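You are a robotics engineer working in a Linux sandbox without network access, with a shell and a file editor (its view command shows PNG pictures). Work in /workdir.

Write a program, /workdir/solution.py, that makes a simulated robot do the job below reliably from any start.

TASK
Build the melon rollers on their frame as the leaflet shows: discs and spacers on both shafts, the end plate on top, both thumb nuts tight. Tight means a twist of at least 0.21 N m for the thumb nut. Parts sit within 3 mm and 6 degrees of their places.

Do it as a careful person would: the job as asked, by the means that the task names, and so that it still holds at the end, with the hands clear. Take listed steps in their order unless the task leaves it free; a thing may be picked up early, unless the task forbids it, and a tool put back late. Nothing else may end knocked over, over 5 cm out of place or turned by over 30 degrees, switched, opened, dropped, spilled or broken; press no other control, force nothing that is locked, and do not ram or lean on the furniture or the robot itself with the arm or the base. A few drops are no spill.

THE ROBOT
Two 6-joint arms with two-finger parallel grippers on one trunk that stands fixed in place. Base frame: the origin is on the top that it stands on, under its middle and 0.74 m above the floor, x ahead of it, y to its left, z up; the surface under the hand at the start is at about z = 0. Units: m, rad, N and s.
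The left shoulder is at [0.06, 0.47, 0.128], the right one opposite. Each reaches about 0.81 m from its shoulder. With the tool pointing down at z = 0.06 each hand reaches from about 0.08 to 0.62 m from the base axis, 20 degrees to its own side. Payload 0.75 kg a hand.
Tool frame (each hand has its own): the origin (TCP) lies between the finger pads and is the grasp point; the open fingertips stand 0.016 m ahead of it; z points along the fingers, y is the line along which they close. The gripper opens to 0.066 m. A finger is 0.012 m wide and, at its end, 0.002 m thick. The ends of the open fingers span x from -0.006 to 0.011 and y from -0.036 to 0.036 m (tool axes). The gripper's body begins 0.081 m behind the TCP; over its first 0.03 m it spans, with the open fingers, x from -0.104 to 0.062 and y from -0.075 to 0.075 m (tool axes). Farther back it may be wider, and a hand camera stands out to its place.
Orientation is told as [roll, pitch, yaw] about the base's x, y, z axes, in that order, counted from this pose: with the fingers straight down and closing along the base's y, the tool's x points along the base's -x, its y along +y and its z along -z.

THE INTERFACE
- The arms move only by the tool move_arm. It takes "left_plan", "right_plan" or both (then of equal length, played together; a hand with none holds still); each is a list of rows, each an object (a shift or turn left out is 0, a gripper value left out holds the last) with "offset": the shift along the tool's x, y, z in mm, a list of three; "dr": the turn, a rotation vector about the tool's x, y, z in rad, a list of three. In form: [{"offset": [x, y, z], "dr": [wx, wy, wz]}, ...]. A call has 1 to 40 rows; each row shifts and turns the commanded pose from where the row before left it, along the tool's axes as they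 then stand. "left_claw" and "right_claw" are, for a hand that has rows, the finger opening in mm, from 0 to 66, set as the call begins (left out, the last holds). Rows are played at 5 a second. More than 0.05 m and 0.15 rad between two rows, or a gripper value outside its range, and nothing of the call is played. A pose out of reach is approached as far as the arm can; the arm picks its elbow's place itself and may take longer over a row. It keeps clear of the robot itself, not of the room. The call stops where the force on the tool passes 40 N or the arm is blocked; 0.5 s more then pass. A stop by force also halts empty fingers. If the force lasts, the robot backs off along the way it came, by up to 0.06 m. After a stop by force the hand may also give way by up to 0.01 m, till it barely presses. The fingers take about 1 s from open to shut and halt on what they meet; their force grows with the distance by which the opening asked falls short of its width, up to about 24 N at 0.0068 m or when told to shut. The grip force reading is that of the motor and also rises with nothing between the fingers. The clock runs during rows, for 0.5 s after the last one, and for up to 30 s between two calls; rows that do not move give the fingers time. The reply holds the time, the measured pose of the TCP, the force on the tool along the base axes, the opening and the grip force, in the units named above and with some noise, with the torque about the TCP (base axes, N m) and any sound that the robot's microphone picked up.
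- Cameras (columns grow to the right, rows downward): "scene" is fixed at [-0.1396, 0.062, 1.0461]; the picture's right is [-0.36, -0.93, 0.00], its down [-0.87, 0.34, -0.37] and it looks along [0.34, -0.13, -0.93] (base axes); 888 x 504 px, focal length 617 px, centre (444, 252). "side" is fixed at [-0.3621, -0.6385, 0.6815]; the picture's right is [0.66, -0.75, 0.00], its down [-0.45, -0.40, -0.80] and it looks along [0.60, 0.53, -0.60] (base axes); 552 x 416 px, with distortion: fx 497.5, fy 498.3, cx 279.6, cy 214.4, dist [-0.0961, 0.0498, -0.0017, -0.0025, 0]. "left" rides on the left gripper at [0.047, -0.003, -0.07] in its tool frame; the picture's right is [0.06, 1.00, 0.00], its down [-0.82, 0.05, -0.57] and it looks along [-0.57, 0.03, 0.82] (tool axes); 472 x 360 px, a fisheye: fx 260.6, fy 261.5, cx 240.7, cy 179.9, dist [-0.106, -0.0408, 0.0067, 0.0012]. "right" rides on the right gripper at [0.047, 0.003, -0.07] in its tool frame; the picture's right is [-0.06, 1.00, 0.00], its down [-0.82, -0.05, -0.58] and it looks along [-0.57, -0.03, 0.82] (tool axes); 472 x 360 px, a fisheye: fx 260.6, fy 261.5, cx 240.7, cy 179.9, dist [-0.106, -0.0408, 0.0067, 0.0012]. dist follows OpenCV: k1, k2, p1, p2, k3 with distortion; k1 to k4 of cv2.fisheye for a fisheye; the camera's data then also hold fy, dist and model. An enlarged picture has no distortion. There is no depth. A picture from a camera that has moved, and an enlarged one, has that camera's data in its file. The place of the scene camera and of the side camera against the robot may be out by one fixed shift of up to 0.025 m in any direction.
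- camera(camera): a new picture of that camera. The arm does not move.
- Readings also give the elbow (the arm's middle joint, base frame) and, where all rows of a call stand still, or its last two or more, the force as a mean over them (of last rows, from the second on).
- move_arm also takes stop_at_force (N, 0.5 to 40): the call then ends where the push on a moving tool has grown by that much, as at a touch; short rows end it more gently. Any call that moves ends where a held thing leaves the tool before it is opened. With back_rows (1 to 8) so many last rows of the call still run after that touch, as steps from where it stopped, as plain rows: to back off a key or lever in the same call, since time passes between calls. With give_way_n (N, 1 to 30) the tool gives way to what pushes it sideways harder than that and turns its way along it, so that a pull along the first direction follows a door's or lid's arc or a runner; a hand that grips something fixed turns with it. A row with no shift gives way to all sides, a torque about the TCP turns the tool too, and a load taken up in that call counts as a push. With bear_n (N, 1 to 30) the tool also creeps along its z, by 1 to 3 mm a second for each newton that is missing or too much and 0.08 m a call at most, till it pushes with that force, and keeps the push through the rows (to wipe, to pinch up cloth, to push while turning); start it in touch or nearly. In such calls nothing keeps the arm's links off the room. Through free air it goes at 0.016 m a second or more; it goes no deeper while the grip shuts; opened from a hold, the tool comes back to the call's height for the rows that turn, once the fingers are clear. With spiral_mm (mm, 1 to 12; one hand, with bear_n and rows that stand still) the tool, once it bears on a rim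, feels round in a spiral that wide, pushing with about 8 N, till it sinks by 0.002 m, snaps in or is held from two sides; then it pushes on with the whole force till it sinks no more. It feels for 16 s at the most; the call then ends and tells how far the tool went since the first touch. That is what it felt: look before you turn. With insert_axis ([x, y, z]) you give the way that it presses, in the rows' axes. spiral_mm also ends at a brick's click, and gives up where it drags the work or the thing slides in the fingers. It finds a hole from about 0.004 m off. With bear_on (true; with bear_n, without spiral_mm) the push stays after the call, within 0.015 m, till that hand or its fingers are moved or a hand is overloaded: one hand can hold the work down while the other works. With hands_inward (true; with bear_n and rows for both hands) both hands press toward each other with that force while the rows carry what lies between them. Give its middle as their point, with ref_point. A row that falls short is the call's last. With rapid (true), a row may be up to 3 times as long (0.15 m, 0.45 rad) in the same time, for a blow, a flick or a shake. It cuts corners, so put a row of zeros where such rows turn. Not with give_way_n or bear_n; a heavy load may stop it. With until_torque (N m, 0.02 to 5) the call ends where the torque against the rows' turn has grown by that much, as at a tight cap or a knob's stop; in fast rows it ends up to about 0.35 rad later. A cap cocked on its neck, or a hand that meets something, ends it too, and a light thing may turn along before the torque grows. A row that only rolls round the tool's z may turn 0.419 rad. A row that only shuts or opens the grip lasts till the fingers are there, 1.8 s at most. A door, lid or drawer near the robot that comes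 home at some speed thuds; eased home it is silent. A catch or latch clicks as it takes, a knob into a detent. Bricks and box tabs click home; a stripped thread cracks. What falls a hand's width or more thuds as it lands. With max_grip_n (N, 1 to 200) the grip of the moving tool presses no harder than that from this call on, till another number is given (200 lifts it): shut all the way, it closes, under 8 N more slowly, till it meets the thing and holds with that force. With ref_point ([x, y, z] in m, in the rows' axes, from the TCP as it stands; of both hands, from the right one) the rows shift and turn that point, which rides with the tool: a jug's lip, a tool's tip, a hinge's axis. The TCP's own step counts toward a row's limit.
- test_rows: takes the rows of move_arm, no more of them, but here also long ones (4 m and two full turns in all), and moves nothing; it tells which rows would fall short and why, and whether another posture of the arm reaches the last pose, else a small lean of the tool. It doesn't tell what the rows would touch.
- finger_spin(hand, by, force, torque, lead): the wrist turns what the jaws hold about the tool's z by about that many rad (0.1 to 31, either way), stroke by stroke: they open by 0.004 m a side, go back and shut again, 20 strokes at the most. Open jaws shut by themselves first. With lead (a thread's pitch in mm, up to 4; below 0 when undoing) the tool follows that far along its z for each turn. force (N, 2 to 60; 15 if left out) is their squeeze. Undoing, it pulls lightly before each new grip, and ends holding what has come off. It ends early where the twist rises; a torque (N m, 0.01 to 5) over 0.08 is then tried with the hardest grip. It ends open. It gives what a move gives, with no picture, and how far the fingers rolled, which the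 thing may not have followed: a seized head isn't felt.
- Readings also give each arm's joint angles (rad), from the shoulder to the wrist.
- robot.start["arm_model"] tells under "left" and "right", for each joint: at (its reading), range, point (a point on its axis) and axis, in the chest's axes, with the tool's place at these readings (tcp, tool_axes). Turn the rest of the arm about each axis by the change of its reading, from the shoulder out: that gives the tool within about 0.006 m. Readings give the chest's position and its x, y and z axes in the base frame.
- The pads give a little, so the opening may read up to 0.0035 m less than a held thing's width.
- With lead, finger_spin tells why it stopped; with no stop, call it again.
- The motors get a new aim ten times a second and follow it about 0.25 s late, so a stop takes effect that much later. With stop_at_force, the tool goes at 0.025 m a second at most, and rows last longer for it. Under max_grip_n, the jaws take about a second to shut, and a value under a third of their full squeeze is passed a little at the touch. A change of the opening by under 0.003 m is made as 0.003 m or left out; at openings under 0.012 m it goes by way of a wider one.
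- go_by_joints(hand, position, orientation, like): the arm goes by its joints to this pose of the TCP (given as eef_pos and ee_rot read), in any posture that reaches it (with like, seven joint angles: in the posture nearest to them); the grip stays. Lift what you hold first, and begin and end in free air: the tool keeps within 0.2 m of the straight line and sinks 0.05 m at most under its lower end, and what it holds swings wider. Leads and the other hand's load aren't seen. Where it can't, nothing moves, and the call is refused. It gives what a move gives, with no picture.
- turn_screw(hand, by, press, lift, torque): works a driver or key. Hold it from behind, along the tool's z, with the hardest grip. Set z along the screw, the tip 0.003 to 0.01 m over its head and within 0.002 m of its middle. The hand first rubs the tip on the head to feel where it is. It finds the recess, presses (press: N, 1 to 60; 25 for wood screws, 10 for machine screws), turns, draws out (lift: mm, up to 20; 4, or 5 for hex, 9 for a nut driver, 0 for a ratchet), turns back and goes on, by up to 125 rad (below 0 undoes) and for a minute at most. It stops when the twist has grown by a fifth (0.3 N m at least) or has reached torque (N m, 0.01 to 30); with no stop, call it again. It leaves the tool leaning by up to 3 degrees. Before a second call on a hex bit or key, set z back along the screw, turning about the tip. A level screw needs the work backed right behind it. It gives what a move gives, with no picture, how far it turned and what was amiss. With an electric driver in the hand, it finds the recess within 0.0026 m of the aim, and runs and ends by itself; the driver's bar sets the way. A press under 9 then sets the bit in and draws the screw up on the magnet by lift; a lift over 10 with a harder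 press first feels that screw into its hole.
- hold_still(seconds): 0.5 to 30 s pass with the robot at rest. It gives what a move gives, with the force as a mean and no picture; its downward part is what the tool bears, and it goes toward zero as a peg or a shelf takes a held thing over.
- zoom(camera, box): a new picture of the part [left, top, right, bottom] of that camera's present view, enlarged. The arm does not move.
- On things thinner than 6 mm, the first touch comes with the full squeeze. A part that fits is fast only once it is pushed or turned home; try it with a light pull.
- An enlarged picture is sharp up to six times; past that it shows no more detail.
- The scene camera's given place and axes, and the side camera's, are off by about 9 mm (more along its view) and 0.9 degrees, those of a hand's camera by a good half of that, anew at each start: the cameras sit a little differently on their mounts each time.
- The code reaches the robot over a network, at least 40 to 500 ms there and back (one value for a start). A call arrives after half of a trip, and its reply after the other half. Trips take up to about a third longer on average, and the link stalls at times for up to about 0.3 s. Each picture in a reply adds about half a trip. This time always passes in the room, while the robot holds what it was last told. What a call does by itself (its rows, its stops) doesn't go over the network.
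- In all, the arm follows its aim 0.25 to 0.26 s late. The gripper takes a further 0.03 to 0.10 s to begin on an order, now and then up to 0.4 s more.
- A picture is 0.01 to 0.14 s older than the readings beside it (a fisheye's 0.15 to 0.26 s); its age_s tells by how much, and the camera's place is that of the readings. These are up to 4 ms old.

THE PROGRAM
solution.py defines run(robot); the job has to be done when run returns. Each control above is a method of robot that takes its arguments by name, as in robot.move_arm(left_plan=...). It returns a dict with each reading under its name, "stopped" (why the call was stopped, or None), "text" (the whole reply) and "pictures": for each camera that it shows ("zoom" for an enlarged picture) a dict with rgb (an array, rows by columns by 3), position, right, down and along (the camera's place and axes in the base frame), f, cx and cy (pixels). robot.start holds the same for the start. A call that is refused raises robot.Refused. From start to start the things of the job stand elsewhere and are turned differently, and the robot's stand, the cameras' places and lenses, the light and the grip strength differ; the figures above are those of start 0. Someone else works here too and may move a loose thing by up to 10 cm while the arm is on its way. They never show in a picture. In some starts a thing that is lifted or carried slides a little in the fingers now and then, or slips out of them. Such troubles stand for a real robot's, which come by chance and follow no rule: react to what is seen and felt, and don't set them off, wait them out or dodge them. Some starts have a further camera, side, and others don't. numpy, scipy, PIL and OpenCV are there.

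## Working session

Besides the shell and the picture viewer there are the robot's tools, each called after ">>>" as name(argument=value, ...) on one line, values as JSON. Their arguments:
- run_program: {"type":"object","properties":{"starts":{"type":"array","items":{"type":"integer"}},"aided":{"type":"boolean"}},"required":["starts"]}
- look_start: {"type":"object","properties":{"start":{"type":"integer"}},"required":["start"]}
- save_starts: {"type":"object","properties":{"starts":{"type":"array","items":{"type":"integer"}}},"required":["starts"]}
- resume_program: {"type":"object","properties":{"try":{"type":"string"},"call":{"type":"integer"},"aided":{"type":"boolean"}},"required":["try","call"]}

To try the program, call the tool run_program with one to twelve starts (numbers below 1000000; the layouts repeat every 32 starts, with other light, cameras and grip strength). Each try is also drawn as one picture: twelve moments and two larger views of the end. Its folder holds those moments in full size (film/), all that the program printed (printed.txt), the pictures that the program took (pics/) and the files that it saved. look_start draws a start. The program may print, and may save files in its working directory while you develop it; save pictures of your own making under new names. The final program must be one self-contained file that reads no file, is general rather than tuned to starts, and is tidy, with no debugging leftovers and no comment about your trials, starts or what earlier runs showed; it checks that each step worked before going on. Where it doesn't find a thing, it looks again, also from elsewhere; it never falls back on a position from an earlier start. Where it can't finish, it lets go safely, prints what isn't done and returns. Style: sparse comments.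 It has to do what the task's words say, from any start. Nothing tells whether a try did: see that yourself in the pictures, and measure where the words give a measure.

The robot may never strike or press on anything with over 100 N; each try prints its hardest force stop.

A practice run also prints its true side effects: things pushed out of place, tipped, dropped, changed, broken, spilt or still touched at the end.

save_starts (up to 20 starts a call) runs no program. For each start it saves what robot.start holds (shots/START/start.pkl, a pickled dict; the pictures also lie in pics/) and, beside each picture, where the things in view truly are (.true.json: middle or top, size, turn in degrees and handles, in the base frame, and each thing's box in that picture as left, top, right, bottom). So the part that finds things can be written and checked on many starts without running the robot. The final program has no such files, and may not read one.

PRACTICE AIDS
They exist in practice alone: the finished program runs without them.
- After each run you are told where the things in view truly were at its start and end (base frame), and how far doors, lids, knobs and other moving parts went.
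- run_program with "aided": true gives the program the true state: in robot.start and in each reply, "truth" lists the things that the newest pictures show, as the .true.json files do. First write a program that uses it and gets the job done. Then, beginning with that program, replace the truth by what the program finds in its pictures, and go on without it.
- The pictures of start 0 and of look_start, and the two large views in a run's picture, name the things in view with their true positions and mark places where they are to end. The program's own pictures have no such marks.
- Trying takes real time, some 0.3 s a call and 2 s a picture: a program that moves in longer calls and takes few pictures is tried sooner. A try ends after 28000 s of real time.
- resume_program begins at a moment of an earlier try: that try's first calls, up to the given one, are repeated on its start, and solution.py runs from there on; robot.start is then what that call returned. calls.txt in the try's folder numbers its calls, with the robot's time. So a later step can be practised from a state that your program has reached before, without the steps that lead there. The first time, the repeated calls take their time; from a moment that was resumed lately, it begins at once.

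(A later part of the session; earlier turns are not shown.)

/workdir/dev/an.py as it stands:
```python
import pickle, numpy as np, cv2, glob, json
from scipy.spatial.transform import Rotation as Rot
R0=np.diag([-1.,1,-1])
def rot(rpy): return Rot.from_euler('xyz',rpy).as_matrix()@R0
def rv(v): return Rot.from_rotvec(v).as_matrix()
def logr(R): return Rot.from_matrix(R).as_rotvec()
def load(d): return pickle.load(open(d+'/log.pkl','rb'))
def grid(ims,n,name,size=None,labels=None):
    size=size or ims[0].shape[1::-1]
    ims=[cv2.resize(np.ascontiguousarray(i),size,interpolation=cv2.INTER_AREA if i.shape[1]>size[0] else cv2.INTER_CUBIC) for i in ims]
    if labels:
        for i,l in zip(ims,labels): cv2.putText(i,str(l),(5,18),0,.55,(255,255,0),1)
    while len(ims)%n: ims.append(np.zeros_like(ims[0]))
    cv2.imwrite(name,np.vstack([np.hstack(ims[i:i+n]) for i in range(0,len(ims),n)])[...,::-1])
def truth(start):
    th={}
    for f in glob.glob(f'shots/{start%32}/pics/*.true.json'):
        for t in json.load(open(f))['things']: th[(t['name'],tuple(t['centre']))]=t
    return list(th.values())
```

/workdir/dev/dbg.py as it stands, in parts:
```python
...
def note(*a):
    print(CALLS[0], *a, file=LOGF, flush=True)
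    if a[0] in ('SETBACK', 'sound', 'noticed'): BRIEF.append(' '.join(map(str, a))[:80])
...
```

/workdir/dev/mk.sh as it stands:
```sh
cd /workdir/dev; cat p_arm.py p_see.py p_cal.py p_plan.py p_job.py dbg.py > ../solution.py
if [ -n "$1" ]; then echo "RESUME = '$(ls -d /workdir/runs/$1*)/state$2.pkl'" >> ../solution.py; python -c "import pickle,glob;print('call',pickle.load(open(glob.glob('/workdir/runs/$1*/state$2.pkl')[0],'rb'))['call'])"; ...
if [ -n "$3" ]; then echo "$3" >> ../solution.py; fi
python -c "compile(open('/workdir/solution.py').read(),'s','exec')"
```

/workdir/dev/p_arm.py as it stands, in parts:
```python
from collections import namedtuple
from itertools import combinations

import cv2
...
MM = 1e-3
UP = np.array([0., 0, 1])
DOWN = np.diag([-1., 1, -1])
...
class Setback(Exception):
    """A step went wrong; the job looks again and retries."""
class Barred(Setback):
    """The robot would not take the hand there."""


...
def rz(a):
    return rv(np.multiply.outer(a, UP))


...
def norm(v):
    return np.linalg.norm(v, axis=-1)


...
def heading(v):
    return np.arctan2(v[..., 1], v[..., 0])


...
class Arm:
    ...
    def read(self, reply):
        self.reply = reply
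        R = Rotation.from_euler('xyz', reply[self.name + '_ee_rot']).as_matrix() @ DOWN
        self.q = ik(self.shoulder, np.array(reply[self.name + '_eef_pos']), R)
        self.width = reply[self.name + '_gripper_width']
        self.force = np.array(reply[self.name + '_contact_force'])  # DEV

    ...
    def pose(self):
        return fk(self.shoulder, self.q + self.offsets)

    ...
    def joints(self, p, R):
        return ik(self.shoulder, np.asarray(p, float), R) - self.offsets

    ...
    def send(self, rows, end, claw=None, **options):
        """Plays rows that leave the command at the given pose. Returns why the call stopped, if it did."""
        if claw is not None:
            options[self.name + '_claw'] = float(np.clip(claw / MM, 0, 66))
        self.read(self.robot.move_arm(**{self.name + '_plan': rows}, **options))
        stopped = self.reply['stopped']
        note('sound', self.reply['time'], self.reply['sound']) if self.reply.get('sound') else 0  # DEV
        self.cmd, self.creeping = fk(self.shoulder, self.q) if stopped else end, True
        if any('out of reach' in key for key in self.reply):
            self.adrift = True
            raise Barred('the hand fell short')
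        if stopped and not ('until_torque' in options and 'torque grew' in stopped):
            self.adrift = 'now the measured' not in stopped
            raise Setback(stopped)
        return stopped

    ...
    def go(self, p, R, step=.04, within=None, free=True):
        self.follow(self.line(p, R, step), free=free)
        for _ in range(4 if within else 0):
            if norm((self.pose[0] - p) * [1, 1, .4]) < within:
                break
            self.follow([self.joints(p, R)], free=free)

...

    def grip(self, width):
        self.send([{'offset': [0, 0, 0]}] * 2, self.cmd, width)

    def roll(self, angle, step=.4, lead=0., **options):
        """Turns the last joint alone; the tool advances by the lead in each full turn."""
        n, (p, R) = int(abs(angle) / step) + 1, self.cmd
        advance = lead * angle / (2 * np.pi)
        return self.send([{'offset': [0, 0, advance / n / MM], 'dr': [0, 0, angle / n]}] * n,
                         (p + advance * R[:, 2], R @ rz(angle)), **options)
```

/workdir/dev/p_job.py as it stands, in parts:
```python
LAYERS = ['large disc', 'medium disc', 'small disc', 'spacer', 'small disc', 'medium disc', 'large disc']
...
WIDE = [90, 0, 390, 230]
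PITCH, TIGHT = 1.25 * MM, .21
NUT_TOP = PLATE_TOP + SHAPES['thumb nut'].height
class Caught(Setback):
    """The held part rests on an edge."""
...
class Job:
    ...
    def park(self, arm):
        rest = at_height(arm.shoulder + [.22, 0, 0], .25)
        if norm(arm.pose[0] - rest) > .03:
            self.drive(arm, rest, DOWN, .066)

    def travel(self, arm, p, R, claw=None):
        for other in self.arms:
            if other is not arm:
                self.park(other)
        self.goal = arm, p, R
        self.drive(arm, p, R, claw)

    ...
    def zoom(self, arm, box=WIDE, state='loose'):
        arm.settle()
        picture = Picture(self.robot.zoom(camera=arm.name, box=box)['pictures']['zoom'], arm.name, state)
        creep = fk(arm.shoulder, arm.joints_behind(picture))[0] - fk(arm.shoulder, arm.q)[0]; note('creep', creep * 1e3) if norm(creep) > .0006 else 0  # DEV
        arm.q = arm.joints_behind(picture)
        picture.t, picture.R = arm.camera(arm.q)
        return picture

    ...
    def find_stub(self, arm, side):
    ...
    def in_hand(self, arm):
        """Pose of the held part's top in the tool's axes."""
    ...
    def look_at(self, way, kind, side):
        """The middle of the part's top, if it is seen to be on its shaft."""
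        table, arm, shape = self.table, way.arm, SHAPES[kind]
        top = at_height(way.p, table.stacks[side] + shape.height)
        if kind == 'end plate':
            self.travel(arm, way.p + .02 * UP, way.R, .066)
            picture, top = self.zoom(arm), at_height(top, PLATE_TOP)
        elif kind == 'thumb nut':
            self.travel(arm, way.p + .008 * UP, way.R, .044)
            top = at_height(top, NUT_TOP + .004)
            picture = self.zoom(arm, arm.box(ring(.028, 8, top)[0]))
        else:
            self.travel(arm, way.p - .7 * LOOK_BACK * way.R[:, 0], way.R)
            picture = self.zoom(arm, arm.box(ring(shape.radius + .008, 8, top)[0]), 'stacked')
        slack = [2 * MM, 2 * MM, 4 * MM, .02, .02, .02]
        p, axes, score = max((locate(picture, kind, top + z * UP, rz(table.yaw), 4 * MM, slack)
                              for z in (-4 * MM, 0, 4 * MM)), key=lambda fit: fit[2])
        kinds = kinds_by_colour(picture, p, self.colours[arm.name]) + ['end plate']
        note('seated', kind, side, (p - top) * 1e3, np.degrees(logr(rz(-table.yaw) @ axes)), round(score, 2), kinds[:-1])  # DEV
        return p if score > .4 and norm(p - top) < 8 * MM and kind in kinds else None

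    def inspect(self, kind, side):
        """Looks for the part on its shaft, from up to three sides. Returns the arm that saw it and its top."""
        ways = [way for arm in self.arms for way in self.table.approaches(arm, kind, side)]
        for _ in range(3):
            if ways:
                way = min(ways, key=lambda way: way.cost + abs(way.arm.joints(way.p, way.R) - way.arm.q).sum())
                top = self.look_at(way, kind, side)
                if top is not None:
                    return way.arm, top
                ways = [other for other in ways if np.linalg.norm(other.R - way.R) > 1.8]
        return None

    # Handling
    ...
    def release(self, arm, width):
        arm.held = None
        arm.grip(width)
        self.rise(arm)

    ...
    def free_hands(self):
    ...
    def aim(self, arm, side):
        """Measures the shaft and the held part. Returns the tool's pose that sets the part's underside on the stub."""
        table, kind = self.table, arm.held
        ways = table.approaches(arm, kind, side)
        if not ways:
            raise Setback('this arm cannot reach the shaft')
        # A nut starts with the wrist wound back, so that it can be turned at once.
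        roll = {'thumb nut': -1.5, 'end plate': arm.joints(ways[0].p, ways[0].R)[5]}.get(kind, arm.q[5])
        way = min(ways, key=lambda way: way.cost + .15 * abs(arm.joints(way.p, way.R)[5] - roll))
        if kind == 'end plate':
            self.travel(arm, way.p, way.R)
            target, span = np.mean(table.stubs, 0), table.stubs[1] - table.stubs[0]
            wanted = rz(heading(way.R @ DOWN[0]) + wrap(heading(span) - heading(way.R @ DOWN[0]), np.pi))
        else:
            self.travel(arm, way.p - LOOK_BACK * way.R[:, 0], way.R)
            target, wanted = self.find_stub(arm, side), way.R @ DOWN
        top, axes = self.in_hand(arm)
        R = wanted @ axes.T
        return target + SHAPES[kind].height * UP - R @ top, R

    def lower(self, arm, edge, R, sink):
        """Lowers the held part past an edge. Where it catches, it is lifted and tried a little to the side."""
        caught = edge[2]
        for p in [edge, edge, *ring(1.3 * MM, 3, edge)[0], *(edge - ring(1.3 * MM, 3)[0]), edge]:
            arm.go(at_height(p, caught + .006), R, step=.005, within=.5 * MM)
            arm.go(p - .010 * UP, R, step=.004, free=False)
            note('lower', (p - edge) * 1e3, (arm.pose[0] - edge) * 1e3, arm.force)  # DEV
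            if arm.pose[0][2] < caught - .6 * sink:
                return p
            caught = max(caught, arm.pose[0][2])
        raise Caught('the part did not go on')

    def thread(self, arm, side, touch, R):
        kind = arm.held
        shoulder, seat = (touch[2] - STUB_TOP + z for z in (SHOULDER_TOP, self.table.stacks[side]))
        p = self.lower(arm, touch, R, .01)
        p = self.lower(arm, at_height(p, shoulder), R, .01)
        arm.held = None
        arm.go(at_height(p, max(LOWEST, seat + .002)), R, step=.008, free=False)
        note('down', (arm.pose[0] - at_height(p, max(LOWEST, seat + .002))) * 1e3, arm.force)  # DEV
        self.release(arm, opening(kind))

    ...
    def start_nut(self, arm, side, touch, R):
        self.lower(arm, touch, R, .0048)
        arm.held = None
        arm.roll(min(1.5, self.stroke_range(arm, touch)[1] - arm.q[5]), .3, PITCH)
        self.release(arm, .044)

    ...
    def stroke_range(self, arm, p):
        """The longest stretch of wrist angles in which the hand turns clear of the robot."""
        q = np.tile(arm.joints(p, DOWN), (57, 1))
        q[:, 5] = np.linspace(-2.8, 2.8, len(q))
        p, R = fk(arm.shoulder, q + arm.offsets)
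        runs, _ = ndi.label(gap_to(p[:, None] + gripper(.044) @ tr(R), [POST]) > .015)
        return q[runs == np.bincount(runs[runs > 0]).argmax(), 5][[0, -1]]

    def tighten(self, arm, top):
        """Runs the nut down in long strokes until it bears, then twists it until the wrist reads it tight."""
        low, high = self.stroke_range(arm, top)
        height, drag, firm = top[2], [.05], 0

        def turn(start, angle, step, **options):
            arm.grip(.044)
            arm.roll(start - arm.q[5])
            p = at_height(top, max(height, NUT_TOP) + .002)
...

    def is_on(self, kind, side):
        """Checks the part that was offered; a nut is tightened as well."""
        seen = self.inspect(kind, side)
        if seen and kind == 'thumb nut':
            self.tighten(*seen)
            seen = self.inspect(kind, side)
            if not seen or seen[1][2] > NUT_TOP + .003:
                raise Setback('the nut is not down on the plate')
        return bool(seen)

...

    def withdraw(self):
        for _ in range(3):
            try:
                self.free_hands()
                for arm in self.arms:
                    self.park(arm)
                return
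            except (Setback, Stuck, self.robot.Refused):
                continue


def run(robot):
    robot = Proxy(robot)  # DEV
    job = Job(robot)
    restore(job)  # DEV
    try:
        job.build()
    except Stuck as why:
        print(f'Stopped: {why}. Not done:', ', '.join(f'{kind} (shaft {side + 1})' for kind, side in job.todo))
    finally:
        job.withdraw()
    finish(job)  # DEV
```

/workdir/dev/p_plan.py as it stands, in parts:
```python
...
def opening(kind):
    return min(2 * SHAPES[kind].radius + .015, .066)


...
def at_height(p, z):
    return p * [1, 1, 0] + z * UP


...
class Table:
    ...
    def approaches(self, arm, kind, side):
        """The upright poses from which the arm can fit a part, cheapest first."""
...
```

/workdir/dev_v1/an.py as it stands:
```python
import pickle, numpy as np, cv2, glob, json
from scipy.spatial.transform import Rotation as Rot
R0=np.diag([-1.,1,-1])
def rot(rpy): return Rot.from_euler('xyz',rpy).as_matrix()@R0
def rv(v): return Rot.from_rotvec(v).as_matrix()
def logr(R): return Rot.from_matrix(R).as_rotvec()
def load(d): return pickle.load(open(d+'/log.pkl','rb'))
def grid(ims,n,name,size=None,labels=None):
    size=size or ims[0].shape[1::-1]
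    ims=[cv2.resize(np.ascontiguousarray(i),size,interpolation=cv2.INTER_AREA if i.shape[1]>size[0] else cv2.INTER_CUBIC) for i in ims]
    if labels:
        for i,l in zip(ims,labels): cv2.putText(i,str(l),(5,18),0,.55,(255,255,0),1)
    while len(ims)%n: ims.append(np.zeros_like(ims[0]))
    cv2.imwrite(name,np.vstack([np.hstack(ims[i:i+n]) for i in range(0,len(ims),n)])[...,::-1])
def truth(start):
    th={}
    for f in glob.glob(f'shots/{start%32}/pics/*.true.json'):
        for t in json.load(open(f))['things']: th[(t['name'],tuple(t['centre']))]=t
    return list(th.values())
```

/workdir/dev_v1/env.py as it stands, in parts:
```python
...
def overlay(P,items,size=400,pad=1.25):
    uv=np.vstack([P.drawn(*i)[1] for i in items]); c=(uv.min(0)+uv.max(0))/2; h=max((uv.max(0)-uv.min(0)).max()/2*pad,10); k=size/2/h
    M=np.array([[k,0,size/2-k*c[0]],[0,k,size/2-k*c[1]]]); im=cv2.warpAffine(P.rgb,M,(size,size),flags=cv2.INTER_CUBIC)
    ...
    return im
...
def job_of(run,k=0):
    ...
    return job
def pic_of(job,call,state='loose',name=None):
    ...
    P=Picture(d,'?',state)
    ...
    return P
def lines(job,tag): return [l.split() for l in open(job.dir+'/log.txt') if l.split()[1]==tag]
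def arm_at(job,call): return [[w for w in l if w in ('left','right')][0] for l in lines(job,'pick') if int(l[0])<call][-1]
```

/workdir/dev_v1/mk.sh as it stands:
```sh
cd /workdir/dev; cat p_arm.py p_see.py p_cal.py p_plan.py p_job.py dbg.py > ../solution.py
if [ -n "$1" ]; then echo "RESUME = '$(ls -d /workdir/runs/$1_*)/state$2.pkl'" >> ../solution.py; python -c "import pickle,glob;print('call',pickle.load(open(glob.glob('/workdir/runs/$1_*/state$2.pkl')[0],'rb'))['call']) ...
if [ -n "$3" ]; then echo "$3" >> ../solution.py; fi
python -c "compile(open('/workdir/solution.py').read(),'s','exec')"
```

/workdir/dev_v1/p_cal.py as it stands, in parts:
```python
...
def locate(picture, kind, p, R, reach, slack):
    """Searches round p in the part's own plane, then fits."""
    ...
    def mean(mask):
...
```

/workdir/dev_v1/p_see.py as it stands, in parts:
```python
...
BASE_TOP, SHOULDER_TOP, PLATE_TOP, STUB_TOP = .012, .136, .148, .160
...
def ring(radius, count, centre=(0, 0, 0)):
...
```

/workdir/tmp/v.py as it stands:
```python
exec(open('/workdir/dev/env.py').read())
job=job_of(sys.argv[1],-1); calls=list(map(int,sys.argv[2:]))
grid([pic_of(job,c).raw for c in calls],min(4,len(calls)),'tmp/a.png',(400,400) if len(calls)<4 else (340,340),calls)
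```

```bash
cd /workdir; for s in 37 35 34; do echo == $s; awk '/STEP/{if(n>3)print buf; buf=$0; n=0; next} /lower|stub|held|seated|down|SETBACK|pick/{buf=buf"\n"$0} /lower/{n++} END{if(n>3)print buf}' runs/026_start$s/log.txt | cut -c1-130; done; python tmp/v.py 026_start34 398 454 840 920
```

```text
== 37
114 STEP 1 ('large disc', 1) 201.4
114 pick 69.3 large disc left [278.3 201.5  17. ] lean 0 cost 0.0
129 stub 1 [ 0.4 -2.2 -0. ] 0.84
130 held large disc [ 1.4  0.3 -3.4] [ 0.4 -0.2  0.3] 0.75
136 lower [0. 0. 0.] [ -0.3   0.1 -10.4] [-0.5 -1.4 -0.6]
141 lower [0. 0. 0.] [ 0.1 -0.3 -1.6] [ 1.7 -6.3 14.1]
144 lower [0. 0. 0.] [-0.1 -0.9 -1.4] [ 2.6 -8.7 13.6]
150 lower [1.3 0.  0. ] [ 1.8 -0.2 -1.5] [ 0.9 -4.2  8.9]
152 lower [-0.7  1.1  0. ] [-0.2  0.7 -1.6] [ 1.3 -6.5 12.8]
158 lower [-0.7 -1.1  0. ] [ 0.4 -1.4 -1.6] [ 1.3 -1.1  8.9]
164 lower [-1.3  0.   0. ] [-1.1  0.8 -1.5] [-3.4 10.7  0.5]
170 lower [ 0.7 -1.1  0. ] [ 0.8 -1.  -1.9] [ 1.4 -6.1 13. ]
175 lower [0.7 1.1 0. ] [  1.2   1.3 -10.7] [-0.5  0.2 -1.1]
176 down [ 0.4  0.1 -0.8] [-0.5  0.5 -2.8]
181 seated large disc 1 [ 0.5  0.9 -0.5] [-0.1 -0.   0. ] 0.83 ['large disc']
447 STEP 9 ('small disc', 1) 714.6
447 pick 714.6 small disc right [378.3 -35.4  17. ] lean 10 cost 0.2
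470 pick 745.9 small disc right [ 300. -100.   17.] lean 0 cost 0.0
484 stub 1 [ 0.2 -0.1  0.9] 0.7
485 held small disc [ 0.6 -0.3 -1.9] [-0.1 -0.6 -0.1] 0.8
491 lower [0. 0. 0.] [ 0.1 -0.1 -8.9] [-0.2  0.4 -0.8]
496 lower [0. 0. 0.] [ 0.6 -0.6  1.5] [ -4.3 -16.7  -4.2]
502 lower [0. 0. 0.] [-1.2 -0.1 -2.8] [2.5 8.7 5.7]
508 lower [1.3 0.  0. ] [ 1.  -0.4  1.4] [ -5.9 -23.   -4.7]
511 lower [-0.7  1.1  0. ] [-1.   0.4 -2.5] [-0.5 -1.2  2.5]
517 lower [-0.7 -1.1  0. ] [-1.2 -1.5  1. ] [ -1.8 -10.6   1.4]
520 lower [-1.3  0.   0. ] [ -1.4  -0.1 -10.7] [ -3.8 -14.6 -10. ]
521 down [-0.2  0.5 -0.7] [-1.3 -2.2 -2.2]
526 seated small disc 1 [-1.  -0.3  2.3] [ 0.3 -0.1 -0. ] 0.95 ['small disc']
585 STEP 12 ('large disc', 0) 912.6
585 pick 872.0 large disc right [   9.2 -268.9   17. ] lean 0 cost 0.0
602 stub 0 [-0.2  0.3  1.2] 0.9
603 held large disc [-0.2 -0.3 -0.7] [ 0.4 -1.3  0. ] 0.89
609 lower [0. 0. 0.] [ -0.6  -0.4 -11.4] [-2.8 -9.7 -7.2]
615 lower [0. 0. 0.] [-0.1 -1.3  0.5] [-1.3 -1.9  5.4]
621 lower [0. 0. 0.] [ 0.1 -1.4  0.4] [ 1.5  2.2 13. ]
627 lower [1.3 0.  0. ] [ 0.5  0.6 -8.4] [2.4 9.7 2.3]
628 down [-1.2  0.4  0.3] [-2.   1.  -2.1]
633 seated large disc 0 [ 0.1 -0.3  1.4] [ 0.2 -0.3 -0. ] 0.94 ['large disc']
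== 35
186 STEP 3 ('medium disc', 1) 345.4
186 pick 296.6 medium disc left [359.5 363.3  17. ] lean 0 cost 0.0
202 stub 1 [0.4 0.2 0.2] 0.89
203 held medium disc [-0.2 -0.1 -3.2] [-0.   0.1 -0.3] 0.83
207 lower [0. 0. 0.] [-1.4  0.1 -6.8] [-4.5 13.7 -6.4]
213 lower [0. 0. 0.] [ 0.5  0.3 -0.3] [-0.8  4.3  3.6]
219 lower [0. 0. 0.] [-1.2  0.5 -6. ] [-1.7  2.6 -2. ]
225 lower [1.3 0.  0. ] [ 1.2  0.3 -0.5] [  5.  -13.8  13. ]
227 lower [-0.7  1.1  0. ] [-0.9  0.9 -4.3] [ 1.5 -3.6  2. ]
233 lower [-0.7 -1.1  0. ] [-0.8 -1.1 -0.4] [ 0.4 -1.5  8.2]
237 lower [-1.3  0.   0. ] [-1.3 -0.2 -8.2] [-1.9  3.2 -2.9]
238 down [ 0.7 -0.5 -1. ] [ 2.8 -6.6  1.2]
243 seated medium disc 1 [-0.2  0.4  0.8] [ 0.1 -0.   0. ] 0.88 ['medium disc']
369 STEP 7 ('spacer', 1) 661.2
369 pick 603.4 spacer left [412.9 188.7  20. ] lean 0 cost 0.0
386 stub 1 [ 0.6 -1.7  0.5] 0.87
387 held spacer [-0.5 -0.1  2.9] [-0.1 -0.2  0. ] 0.81
391 lower [0. 0. 0.] [-0.2  0.1 -9.5] [-4.2 11.7 -6.6]
397 lower [0. 0. 0.] [ 0.3 -1.   1.3] [-5.  13.4 -2.5]
400 lower [0. 0. 0.] [-0.2 -0.1  0.6] [ 0.2 -2.4  8. ]
405 lower [1.3 0.  0. ] [-0.1  0.2 -8.4] [-2.5  3.5 -1.4]
406 down [-1.2  0.1 -1.3] [  2.9 -13.2   2.3]
411 seated spacer 1 [ 0.2 -0.3  1.1] [ 0.3 -0.   0. ] 0.79 ['spacer', 'thumb nut']
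== 34
140 STEP 2 ('medium disc', 0) 241.7
140 pick 241.7 medium disc left [256.7 280.6  17. ] lean 0 cost 0.0
156 stub 0 [0.1 0.7 0.2] 0.83
157 held medium disc [ 0.1  0.2 -3.2] [0.  0.1 0.1] 0.79
162 lower [0. 0. 0.] [-0.2  1.2 -9.2] [-1.9  5.  -3.5]
164 lower [0. 0. 0.] [-0.5  0.4 -0.4] [-1.9  3.8  5.8]
166 lower [0. 0. 0.] [-0.3 -0.8 -2.8] [ 1.4 -5.1  4.7]
168 lower [1.3 0.  0. ] [ 0.9  0.6 -0.6] [0.7 1.7 7. ]
170 lower [-0.7  1.1  0. ] [-0.8  1.1 -0.4] [ 3.  -6.  12.8]
174 lower [-0.7 -1.1  0. ] [ -0.6  -1.6 -11.4] [-3.   6.8 -5.1]
175 down [ 0.3 -0.1 -0.3] [ 1.2 -2.2 -1.4]
180 seated medium disc 0 [-0.2 -1.5  0.4] [ 0.   0.3 -0. ] 0.87 ['medium disc']
```

View /workdir/tmp/a.png

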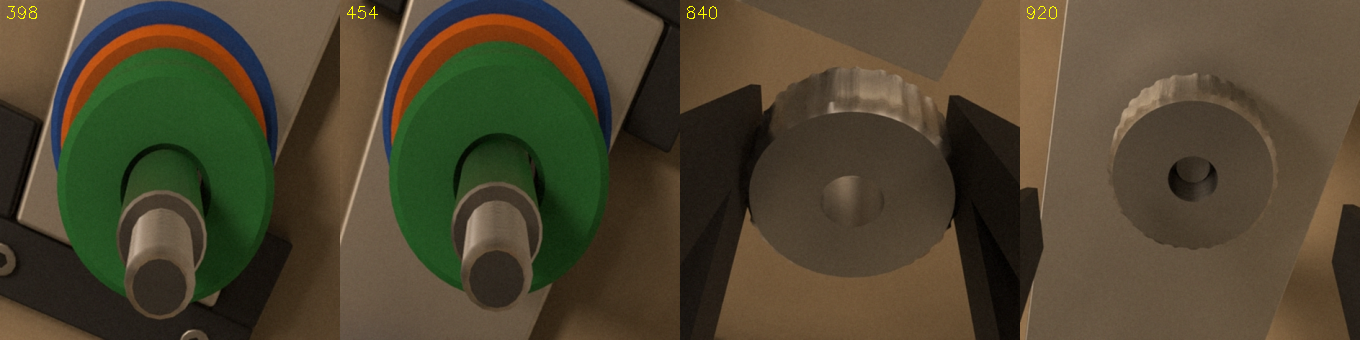

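```bash
cd /workdir; grep -E "^(398|454) " runs/026_start34/log.txt; grep -h -B8 -A6 "held thing" runs/026_start3[37]/log.txt | cut -c1-200 | grep -v creep
```

```text
398 creep [ 0.9  0.4 -0.6]
398 seated small disc 0 [-1.6  3.2 -4.5] [-0.1 -1.2  0. ] 0.43 ['small disc']
398 STEP 9 ('small disc', 1) 633.6
398 pick 580.1 small disc right [ 228.7 -233.3   17. ] lean 0 cost 0.0
454 creep [ 0.9  0.2 -0.6]
454 seated small disc 1 [0.1 0.3 0.3] [ 0.2 -0.2  0. ] 0.65 ['small disc']
454 STEP 10 ('medium disc', 0) 721.9
454 pick 674.4 medium disc right [230. -97.  17.] lean 0 cost 0.0
592 seated large disc 1 [0.1 0.4 0.1] [0.1 0.1 0. ] 0.91 ['large disc']
592 STEP 14 ('end plate', 0) 1007.8
592 pick 1007.8 end plate left [289.6 159.6  12. ] lean 0 cost 0.1
599 close [ 0.6 -0.5 -0.8] 0.93
602 at [ 0.8 -0.1  0.2] [ 2.5 -2.   0.2]
603 grip 0.0556 21.9
604 SETBACK 1026.8 stopped in row 5 (left hand): the held thing left the tool; the commanded pose is now the measured one
613 noticed end plate [289.6 159.5  12. ] 2.464737521651309
613 pick 1037.1 end plate left [289.6 159.5  12. ] lean 0 cost 0.1
620 close [ 0.5 -0.5 -1.1] 0.92
--
390 down [-0.5 -0.  -0.3] [-0.2 -1.4 -1.5]
395 seated spacer 1 [-0.2 -0.1  2.8] [ 0.3 -0.1  0. ] 0.82 ['spacer', 'thumb nut']
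395 STEP 8 ('small disc', 0) 640.0
395 pick 640.0 small disc right [ 379.9 -118.7   17. ] lean 0 cost 0.0
402 close [0.2 0.  0. ] 0.92
408 at [0.3 0.5 0.3] [ 0.   0.8 -1.5]
409 grip 0.031 33.4
411 SETBACK 665.3 stopped in row 5 (right hand): the held thing left the tool; the commanded pose is now the measured one
419 noticed small disc [366.3 -96.8  17. ] 1.6142206372187662
419 pick 671.9 small disc right [366.3 -96.8  17. ] lean 0 cost 0.0
426 close [-0.1  0.1  0.3] 0.9
430 at [-0.6 -0.1  1. ] [ -8.1 -10.2  -2.1]
431 grip 0.03 32.5
--
686 grip 0.0554 32.8
687 put [300. -20.  12.]
698 stub 0 [0.4 0.1 1.4] 0.68
699 stub 1 [2.2 0.9 1.6] 0.65
699 pick 1078.0 end plate right [300. -20.  12.] lean 0 cost 0.1
706 close [-0.4 -2.4  0.3] 0.86
710 at [ 0.6  0.4 -1.4] [ 4.1  7.5 -0.9]
711 grip 0.0554 32.7
712 SETBACK 1095.1 stopped in row 5 (right hand): the held thing left the tool; the commanded pose is now the measured one
721 noticed end plate [298.6 -23.1  12. ] 2.3539124921923276
724 stub 0 [ 0.2 -0.1  1.7] 0.81
725 stub 1 [0.2 0.3 1.3] 0.68
725 pick 1110.7 end plate right [298.6 -23.1  12. ] lean 0 cost 0.1
732 close [0.9 0.5 0.2] 0.85
```

```bash
cd /workdir; cat > tmp/t20.py <<'E'
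exec(open('/workdir/dev/env.py').read())
ims=[];lab=[]
for run in ('026_start34','026_start27','026_start37','026_start8','026_start35','026_start33'):
    job=job_of(run,9)
    for l in lines(job,'seated'):
        if l[2]=='small':
            c=int(l[0]); side=int(l[4]); 
            if c<330: continue
            P=pic_of(job,c,'stacked',arm_at(job,c)); top=at_height(job.table.stubs[side],.012+.017*4+.02)
            slack = [2 * MM, 2 * MM, 4 * MM, .02, .02, .02]
            fits=[locate(P,'small disc',top+z*UP,np.eye(3),4*MM,slack) for z in (-4*MM,0,4*MM)]
            print(run,c,[((p-top)*1e3).round(1).tolist()+[round(s,2)] for p,_,s in fits])
            if run=='026_start34':
                for p,R,s in fits: ims.append(overlay(P,[('small disc',p,R)])); lab.append(round(s,2))
grid(ims,3,'tmp/a.png',(400,400),lab)
E
python tmp/t20.py
```

```text
026_start34 398 [[-1.6, 3.2, -4.5, np.float64(0.43)], [0.3, 0.3, 3.5, np.float64(0.41)], [0.2, 0.6, 5.0, np.float64(0.41)]]
026_start34 454 [[-2.2, 3.9, -5.2, np.float64(0.43)], [0.1, 0.3, 0.3, np.float64(0.64)], [-0.1, 1.0, 2.7, np.float64(0.48)]]
026_start27 412 [[0.4, -0.9, 1.2, np.float64(0.97)], [0.4, -0.9, 1.2, np.float64(0.97)], [-0.3, -2.5, 8.8, np.float64(0.57)]]
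026_start27 471 [[-0.0, 0.1, 1.6, np.float64(0.92)], [-0.0, 0.1, 1.6, np.float64(0.92)], [-0.0, 0.1, 1.6, np.float64(0.92)]]
026_start37 447 [[-0.1, 0.3, 1.8, np.float64(0.92)], [-0.1, 0.3, 1.8, np.float64(0.92)], [-0.1, 0.3, 1.9, np.float64(0.92)]]
026_start37 526 [[-1.0, -0.3, 2.2, np.float64(0.95)], [-1.0, -0.3, 2.3, np.float64(0.95)], [-1.0, -0.3, 2.3, np.float64(0.95)]]
026_start8 422 [[-0.2, -0.6, 2.3, np.float64(0.87)], [-0.2, -0.6, 2.3, np.float64(0.87)], [-0.2, -0.6, 2.3, np.float64(0.87)]]
026_start8 458 [[0.1, -0.4, 2.5, np.float64(0.79)], [0.1, -0.4, 2.5, np.float64(0.79)], [0.1, -0.4, 2.6, np.float64(0.79)]]
026_start35 465 [[0.5, -0.2, -0.2, np.float64(0.89)], [0.5, -0.2, -0.1, np.float64(0.89)], [0.5, -0.2, -0.1, np.float64(0.89)]]
026_start35 520 [[0.3, -0.5, 0.4, np.float64(0.91)], [0.3, -0.5, 0.4, np.float64(0.91)], [0.3, -0.5, 0.5, np.float64(0.92)]]
026_start33 399 [[0.1, 0.0, -0.1, np.float64(0.89)], [0.1, 0.0, -0.1, np.float64(0.89)], [-0.7, -2.1, 10.5, np.float64(0.53)]]
026_start33 455 [[-1.4, -1.2, 6.6, np.float64(0.48)], [-0.4, -0.0, -0.4, np.float64(0.89)], [-3.7, -3.5, 4.1, np.float64(0.6)]]
```

View /workdir/tmp/a.png

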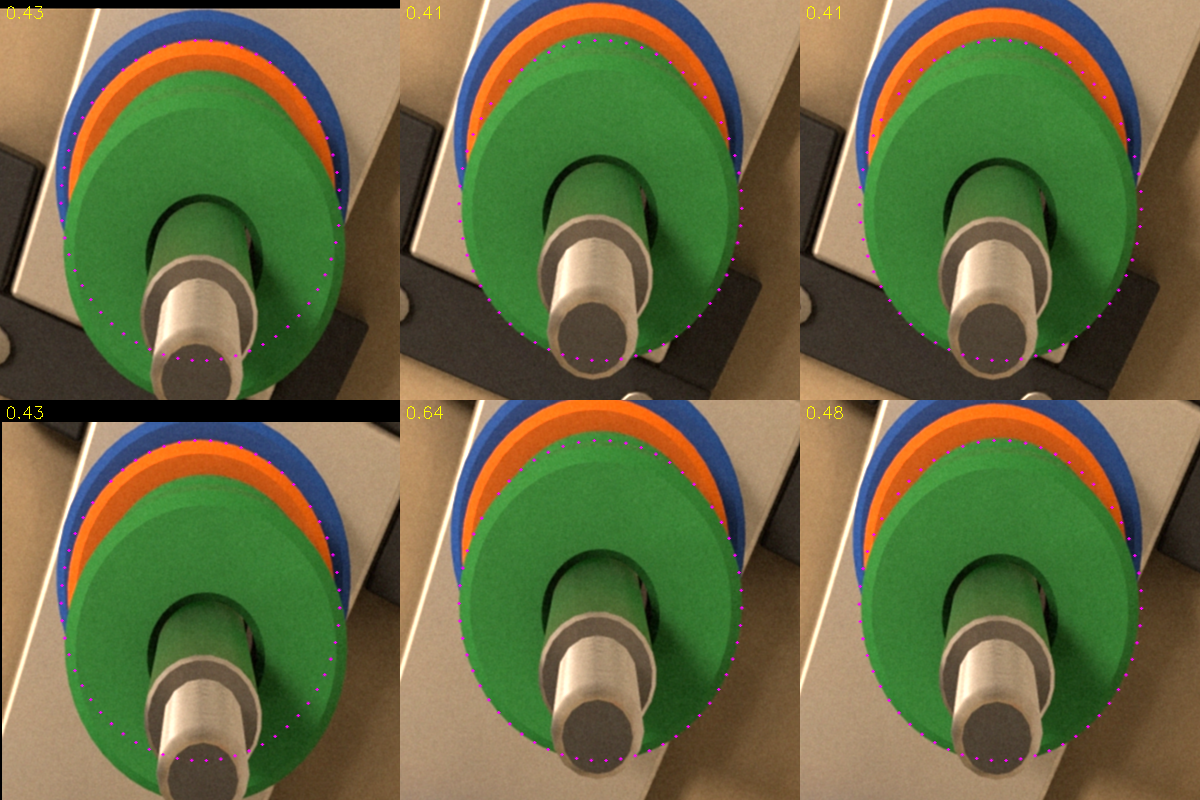

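```bash
cd /workdir; cp -r dev dev_v2; python - <<'E'
import re
f='dev/p_job.py'; s=open(f).read()
def rep(a,b):
    global s
    assert s.count(a)==1,(s.count(a),a)
    s=s.replace(a,b)
rep('''        """The middle of the part's top, if it is seen to be on its shaft."""''','''        """The top of the part on its shaft, and how well its outline fits there (-1 if the colour is wrong)."""''')
rep('''        return p if score > .4 and norm(p - top) < 8 * MM and kind in kinds else None
''','''        return p, score * (norm(p - top) < 8 * MM) if kind in kinds else -1
''')
rep('''        ways = [way for arm in self.arms for way in self.table.approaches(arm, kind, side)]
        for _ in range(3):
            if ways:
                way = min(ways, key=lambda way: way.cost + abs(way.arm.joints(way.p, way.R) - way.arm.q).sum())
                top = self.look_at(way, kind, side)
                if top is not None:
                    return way.arm, top
                ways = [other for other in ways if np.linalg.norm(other.R - way.R) > 1.8]
        return None
''','''        ways, votes = [way for arm in self.arms for way in self.table.approaches(arm, kind, side)], 0
        for _ in range(3):
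            if ways:
                way = min(ways, key=lambda way: way.cost + abs(way.arm.joints(way.p, way.R) - way.arm.q).sum())
                top, score = self.look_at(way, kind, side)
                votes += kind in LAYERS and score >= 0
                if score > .4 or votes == 2:
                    return way.arm, top
                ways = [other for other in ways if np.linalg.norm(other.R - way.R) > 1.8]
        return None
''')
rep('''            self.travel(arm, way.p, way.R)
            target, span = np.mean(table.stubs, 0), table.stubs[1] - table.stubs[0]
''','''            self.travel(arm, way.p, way.R)
            top, axes = self.in_hand(arm)
            target, span = np.mean(table.stubs, 0), table.stubs[1] - table.stubs[0]
''')
rep('''            target, wanted = self.find_stub(arm, side), way.R @ DOWN
        top, axes = self.in_hand(arm)
''','''            top, axes = self.in_hand(arm)
            target, wanted = self.find_stub(arm, side), way.R @ DOWN
''')
a=s.index('    def lower(self'); b=s.index('    def thread(')
s=s[:a]+'''    def press(self, arm, p, R, level):
        """Lines up above the level, aims a little below p, and returns the height at which the hand comes to rest."""
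        arm.go(at_height(p, level + .006), R, step=.005, within=.5 * MM)
        arm.go(p - .010 * UP, R, step=.004, free=False)
        note('lower', (arm.pose[0] - p) * 1e3, arm.force)  # DEV
        return arm.pose[0][2]

    def lower(self, arm, edge, R, sink=.006, tries=9):
        """Lowers the held part past an edge. Where it catches, it is lifted and tried a little to the side."""
        level = edge[2]
        for p in [edge, edge, *ring(1.3 * MM, 3, edge)[0], *(edge - ring(1.3 * MM, 3)[0]), edge][:tries]:
            height = self.press(arm, p, R, level)
            if height < level - sink:
                return p
            level = max(level, height)
        raise Caught('the part did not go on')

'''+s[b:]
rep('''        p = self.lower(arm, touch, R, .01)
        p = self.lower(arm, at_height(p, shoulder), R, .01)
''','''        p = self.lower(arm, touch, R)
        p = self.lower(arm, at_height(p, shoulder), R)
''')
rep('''        p = self.lower(arm, touch, R, .01)
        arm.held''','''        p = self.lower(arm, touch, R)
        arm.held''')
rep('''        self.lower(arm, touch, R, .0048)
        arm.held = None
''','''        """A touch on the plate gives the height of the stub's end. The nut is never lifted away: it may have taken."""
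        middle, rise = touch + np.mean(self.table.stubs, 0) - self.table.stubs[side], STUB_TOP - PLATE_TOP
        arm.go(middle + .01 * UP, R)
        level = self.press(arm, middle - rise * UP, R, touch[2] - rise) + rise
        arm.go(at_height(middle, level + .008), R, step=.01)
        arm.go(at_height(touch, level + .008), R, step=.02)
        with suppress(Caught):
            self.lower(arm, at_height(touch, level), R, sink=.0022, tries=5)
        arm.held = None
''')
a=s.index('    def tighten('); b=s.index('    def is_on(')
s=s[:a]+'''    def stroke(self, arm, top, start, angle, step, torque):
        """Grips the nut anew at this wrist angle and turns it. Tells whether the torque was reached."""
        arm.grip(.044)
        arm.roll(start - arm.q[5])
        p = at_height(top, max(top[2], NUT_TOP) + .002)
        if norm((arm.pose[0] - p) * [1, 1, .4]) > .6 * MM:
            arm.go(p, rz(heading(arm.pose[1] @ DOWN[0])) @ DOWN, step=.01, within=.6 * MM)
        arm.grip(0)
        if not self.fits(arm, 'thumb nut'):
            raise Setback('the nut is not on its shaft')
        stopped = arm.roll(angle, step, lead=PITCH, until_torque=torque)
        note('turn', torque, round(arm.q[5] - start, 3), round((top[2] - NUT_TOP) * 1e3, 1), (arm.pose[0] - p) * 1e3, arm.width, arm.reply[arm.name + '_ft_torque'][2], arm.force, bool(stopped))  # DEV
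        return bool(stopped)

    def tighten(self, arm, top):
        """Runs the nut down in long strokes until it bears, then twists it slowly until the torque is met twice."""
        low, high = self.stroke_range(arm, top)
        firm, misses = 0, 0
        while firm < 2:
            if top[2] < NUT_TOP - .008 or misses > 6:
                raise Setback('the nut does not draw tight')
            if firm or self.stroke(arm, top, low, high - low, .4 if top[2] > NUT_TOP + .003 else .2, .15):
                met = self.stroke(arm, top, (low + high) / 2 - .6, 1.2, .05, max(TWIST - .02 * misses, TIGHT + .06))
                firm, misses = firm + met, misses + (not met)
            else:
                top = top - PITCH * (high - low) / (2 * np.pi) * UP
        self.release(arm, .044)

'''+s[b:]
rep('PITCH, TIGHT = 1.25 * MM, .21','PITCH, TIGHT, TWIST = 1.25 * MM, .21, .33')
rep('seen[1][2] > NUT_TOP + .003:','seen[1][2] > NUT_TOP + .0045:')
a=s.index('    def withdraw('); b=s.index('def run(')
s=s[:a]+'''    def withdraw(self):
        """Frees both hands and draws them back; a part with no place to go is let down where it is."""
        for attempt in range(6):
            with suppress(Setback, Stuck, self.robot.Refused):
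                for arm in self.arms:
                    if arm.held and attempt > 1:
                        arm.let_down()
                        self.release(arm, opening(arm.held))
                self.free_hands()
                for arm in self.arms:
                    self.park(arm)
                return


'''+s[b:]
open(f,'w').write(s)
f='dev/p_arm.py'; s=open(f).read()
rep('from itertools import combinations\n','from contextlib import suppress\nfrom itertools import combinations\n')
rep('''    """The robot would not take the hand there."""''','''    """The hand could not get there."""''')
rep('''            raise Setback(stopped)
''','''            raise (Setback if 'left the tool' in stopped else Barred)(stopped)
''')
rep('''    def grip(self, width):''','''    def let_down(self):
        """Sinks until the hand or its load meets something."""
        p, R = self.cmd
        rows = self.rows([(p - UP * max(self.pose[0][2] - .02, 0), R)])
        with suppress(Barred):
            self.send([row for row, _ in rows], rows[-1][1], stop_at_force=18)

    def grip(self, width):''')
open(f,'w').write(s)
E
bash dev/mk.sh 026_start33 15
```

```text
call 663
```

>>> resume_program(try="026_start33", call=663)

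```text
start 33: the program ran to its end; ended at 1513 s after 219 calls; force stops 0; side effects: none; picture: runs/028_start33/film.png
truly, at the start (base frame, m): large disc middle [0.351, -0.216, 0.009], turned -160.0 degrees; large disc middle [0.098, 0.08, 0.009], turned 72.0 degrees; medium disc middle [0.147, -0.284, 0.009], turned -140.0 degrees; medium disc middle [0.428, 0.269, 0.009], turned 22.0 degrees; small disc middle [0.399, 0.06, 0.009], turned -180.0 degrees; small disc middle [0.254, -0.292, 0.009], turned 139.0 degrees; spacer sleeve middle [0.305, 0.281, 0.01], turned -53.0 degrees; spacer sleeve middle [0.209, 0.273, 0.01], turned -176.0 degrees; small disc middle [0.301, -0.09, 0.009], turned 78.0 degrees; small disc middle [0.171, -0.185, 0.009], turned -21.0 degrees; medium disc middle [0.11, 0.283, 0.009], turned -61.0 degrees; medium disc middle [0.211, -0.425, 0.009], turned -149.0 degrees; large disc middle [0.191, 0.37, 0.009], turned 23.0 degrees; large disc middle [0.355, -0.423, 0.009], turned 70.0 degrees; end plate middle [0.287, 0.156, 0.006], turned -94.0 degrees; thumb nut middle [0.447, -0.019, 0.009], turned 27.0 degrees
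truly, at the end (base frame, m): large disc middle [0.225, -0.094, 0.021], turned -136.0 degrees; large disc middle [0.225, -0.007, 0.125], turned 53.0 degrees; medium disc middle [0.224, -0.094, 0.037], turned -166.0 degrees; medium disc middle [0.226, -0.006, 0.037], turned 7.0 degrees; small disc middle [0.226, -0.006, 0.054], turned -176.0 degrees; small disc middle [0.225, -0.095, 0.054], turned 164.0 degrees; spacer sleeve middle [0.225, -0.007, 0.073], turned -124.0 degrees; spacer sleeve middle [0.224, -0.095, 0.073], turned 132.0 degrees; small disc middle [0.225, -0.007, 0.091], turned 97.0 degrees; small disc middle [0.224, -0.094, 0.091], turned -28.0 degrees; medium disc middle [0.225, -0.007, 0.108], turned -83.0 degrees; medium disc middle [0.224, -0.095, 0.108], turned -100.0 degrees; large disc middle [0.225, -0.006, 0.021], turned -46.0 degrees; large disc middle [0.224, -0.095, 0.125], turned 120.0 degrees; end plate middle [0.225, -0.05, 0.142], turned -90.0 degrees; thumb nut middle [0.224, -0.094, 0.156], turned 24.0 degrees
Stopped: no thumb nut was found within reach. Not done: thumb nut (shaft 2)
time 1513.1 left 1 SETBACK 1145.5 stopped in row 7 (right hand): the held thing left the tool; the
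```

```bash
cd /workdir; cut -c1-200 runs/028_start33/log.txt | grep -v creep
```

```text
663 STEP 15 ('thumb nut', 0) 0.0
663 pick 0.0 thumb nut right [ 266.9 -183.8   17. ] lean 0 cost 3.3
670 close [ 0.2 -0.4 -0.7] 0.59
674 at [ 0.6  0.7 -0.6] [ 0.8  0.8 -2.9]
675 grip 0.0286 21.9
676 SETBACK 1145.5 stopped in row 7 (right hand): the held thing left the tool; the commanded pose is now the measured one
685 pick 1156.4 thumb nut right [451.6 -13.5  17. ] lean 25 cost 0.5
692 close [ 0.4  0.9 -0.3] 0.66
696 at [ 0.5  0.4 -0.4] [4.9 5.9 1. ]
697 grip 0.0289 21.5
698 put [120. -80.  17.]
707 pick 1195.9 thumb nut right [120. -80.  17.] lean 0 cost 0.2
714 close [ 2.  -2.3 -1.2] 0.81
718 at [-0.2 -0.2 -1.5] [ 1.1  1.4 -2.8]
719 grip 0.0286 22.2
723 held thumb nut [ 0.4 -0.1 -1.4] [-0.2  0.3  0. ] 0.8
724 stub 0 [ 0.  -0.   0.3] 0.65
731 lower [ 0.2  0.9 -2.3] [ 5.  11.  11.6]
739 lower [-0.1 -0.2 -7.2] [3.6 5.2 6.1]
745 seated thumb nut 0 [-0.3 -0.6  2.5] [ 0.3 -0.6 -0. ] 0.62 ['spacer', 'thumb nut']
752 turn 0.15 5.599 6.5 [-0.2 -0.2 -0.3] 0.0289 0.08 [-0.5 -2.2  0.1] False
756 turn 0.15 5.588 5.4 [-0.4 -0.1 -0.3] 0.0283 0.01 [3.6 8.3 5.8] False
760 turn 0.15 5.585 4.2 [-0.4 -0.1 -0.1] 0.0291 0.05 [2.3 6.3 3.2] False
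764 turn 0.15 5.593 3.1 [-0.4 -0.2 -0.4] 0.0289 0.04 [ 1.   3.4 -0.6] False
768 turn 0.15 5.591 2.0 [-0.6 -0.4 -0.2] 0.0283 0.08 [-0.4  2.3 -0.1] False
775 turn 0.15 5.611 0.9 [-0.6 -0.7 -0.9] 0.0291 0.08 [-1.5 -1.9  0.4] False
781 turn 0.15 3.156 -0.2 [-1.1 -1.   0.6] 0.0286 -0.28 [-2.8 -4.8 -0.4] True
790 turn 0.33 0.549 -0.2 [-0.6 -0.1  0.8] 0.0286 -0.11 [-3.2 -3.8 -0.2] True
794 turn 0.33 0.051 -0.2 [-0.6 -0.3  0.8] 0.0286 -0.1 [-2.1 -5.5  0. ] True
799 seated thumb nut 0 [-1.1 -0.8 -4.1] [-0.2 -0.1  0. ] 0.55 ['spacer', 'thumb nut']
799 STEP 16 ('thumb nut', 1) 1366.8
882 map []
```

View /workdir/runs/028_start33/film.png

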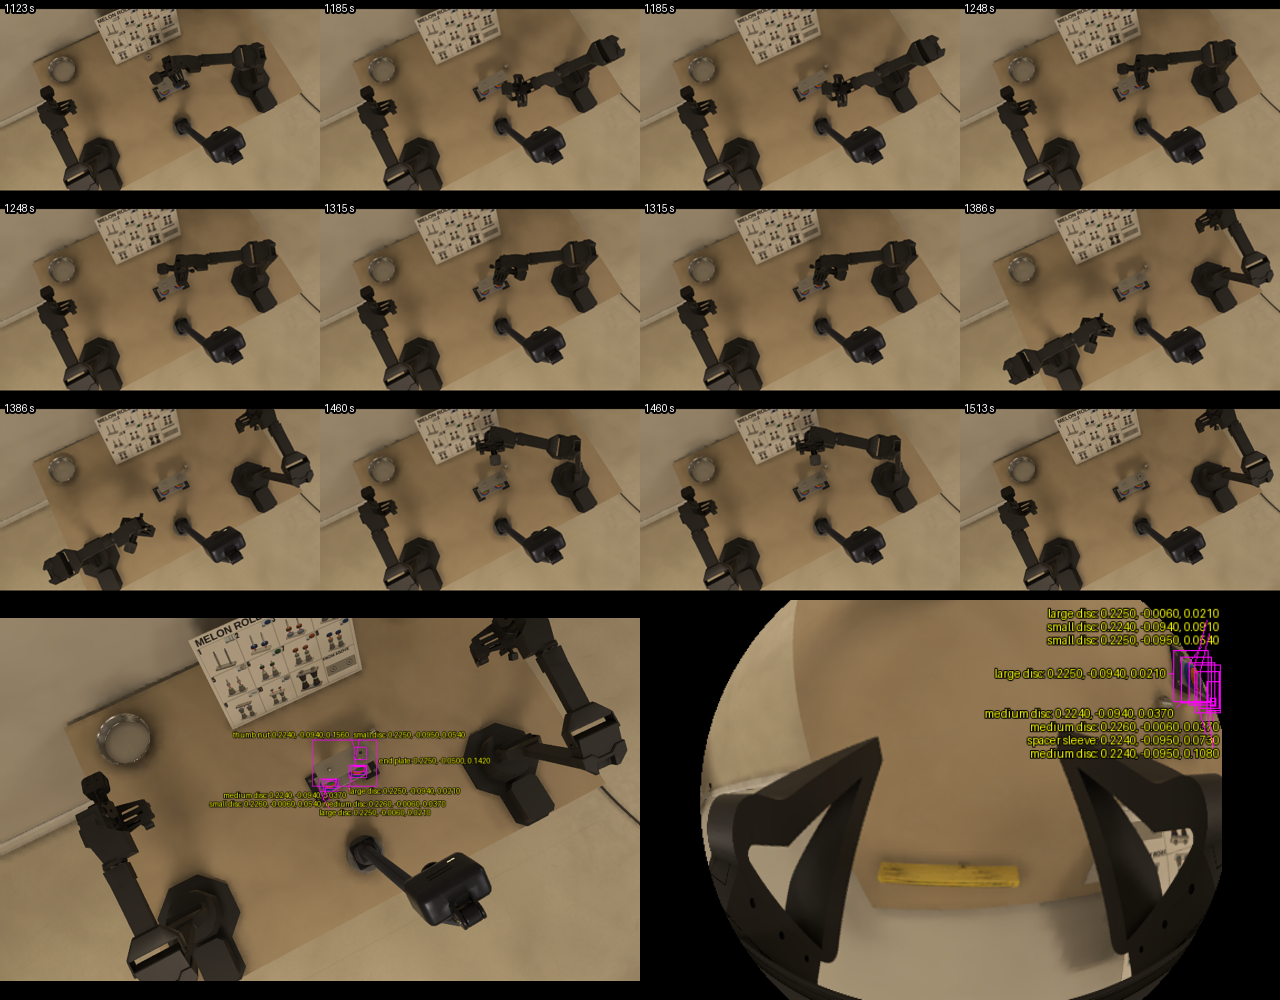

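```bash
cd /workdir; grep zoom runs/028_start33/calls.txt | tail -48 | awk '{printf "%s ",$1}'; cat > tmp/t21.py <<'E'
exec(open('/workdir/dev/env.py').read())
fs=sorted(glob.glob('/workdir/runs/028_start33/pics/*zoom.png'),key=lambda f:int(f.split('/')[-1].split('_')[0]))
print(len(fs))
ims=[cv2.imread(f)[...,::-1] for f in fs]
sel=[1,2]+list(range(len(fs)-12,len(fs)-2))
grid([np.ascontiguousarray(ims[i]) for i in sel],4,'tmp/a.png',(440,340),sel)
E
python tmp/t21.py
```

```text
666 670 680 682 683 684 685 688 692 702 710 714 723 724 745 799 801 802 803 804 805 806 807 808 811 814 817 820 823 826 829 832 835 838 841 844 848 851 854 857 860 863 866 869 872 875 878 881 49
```

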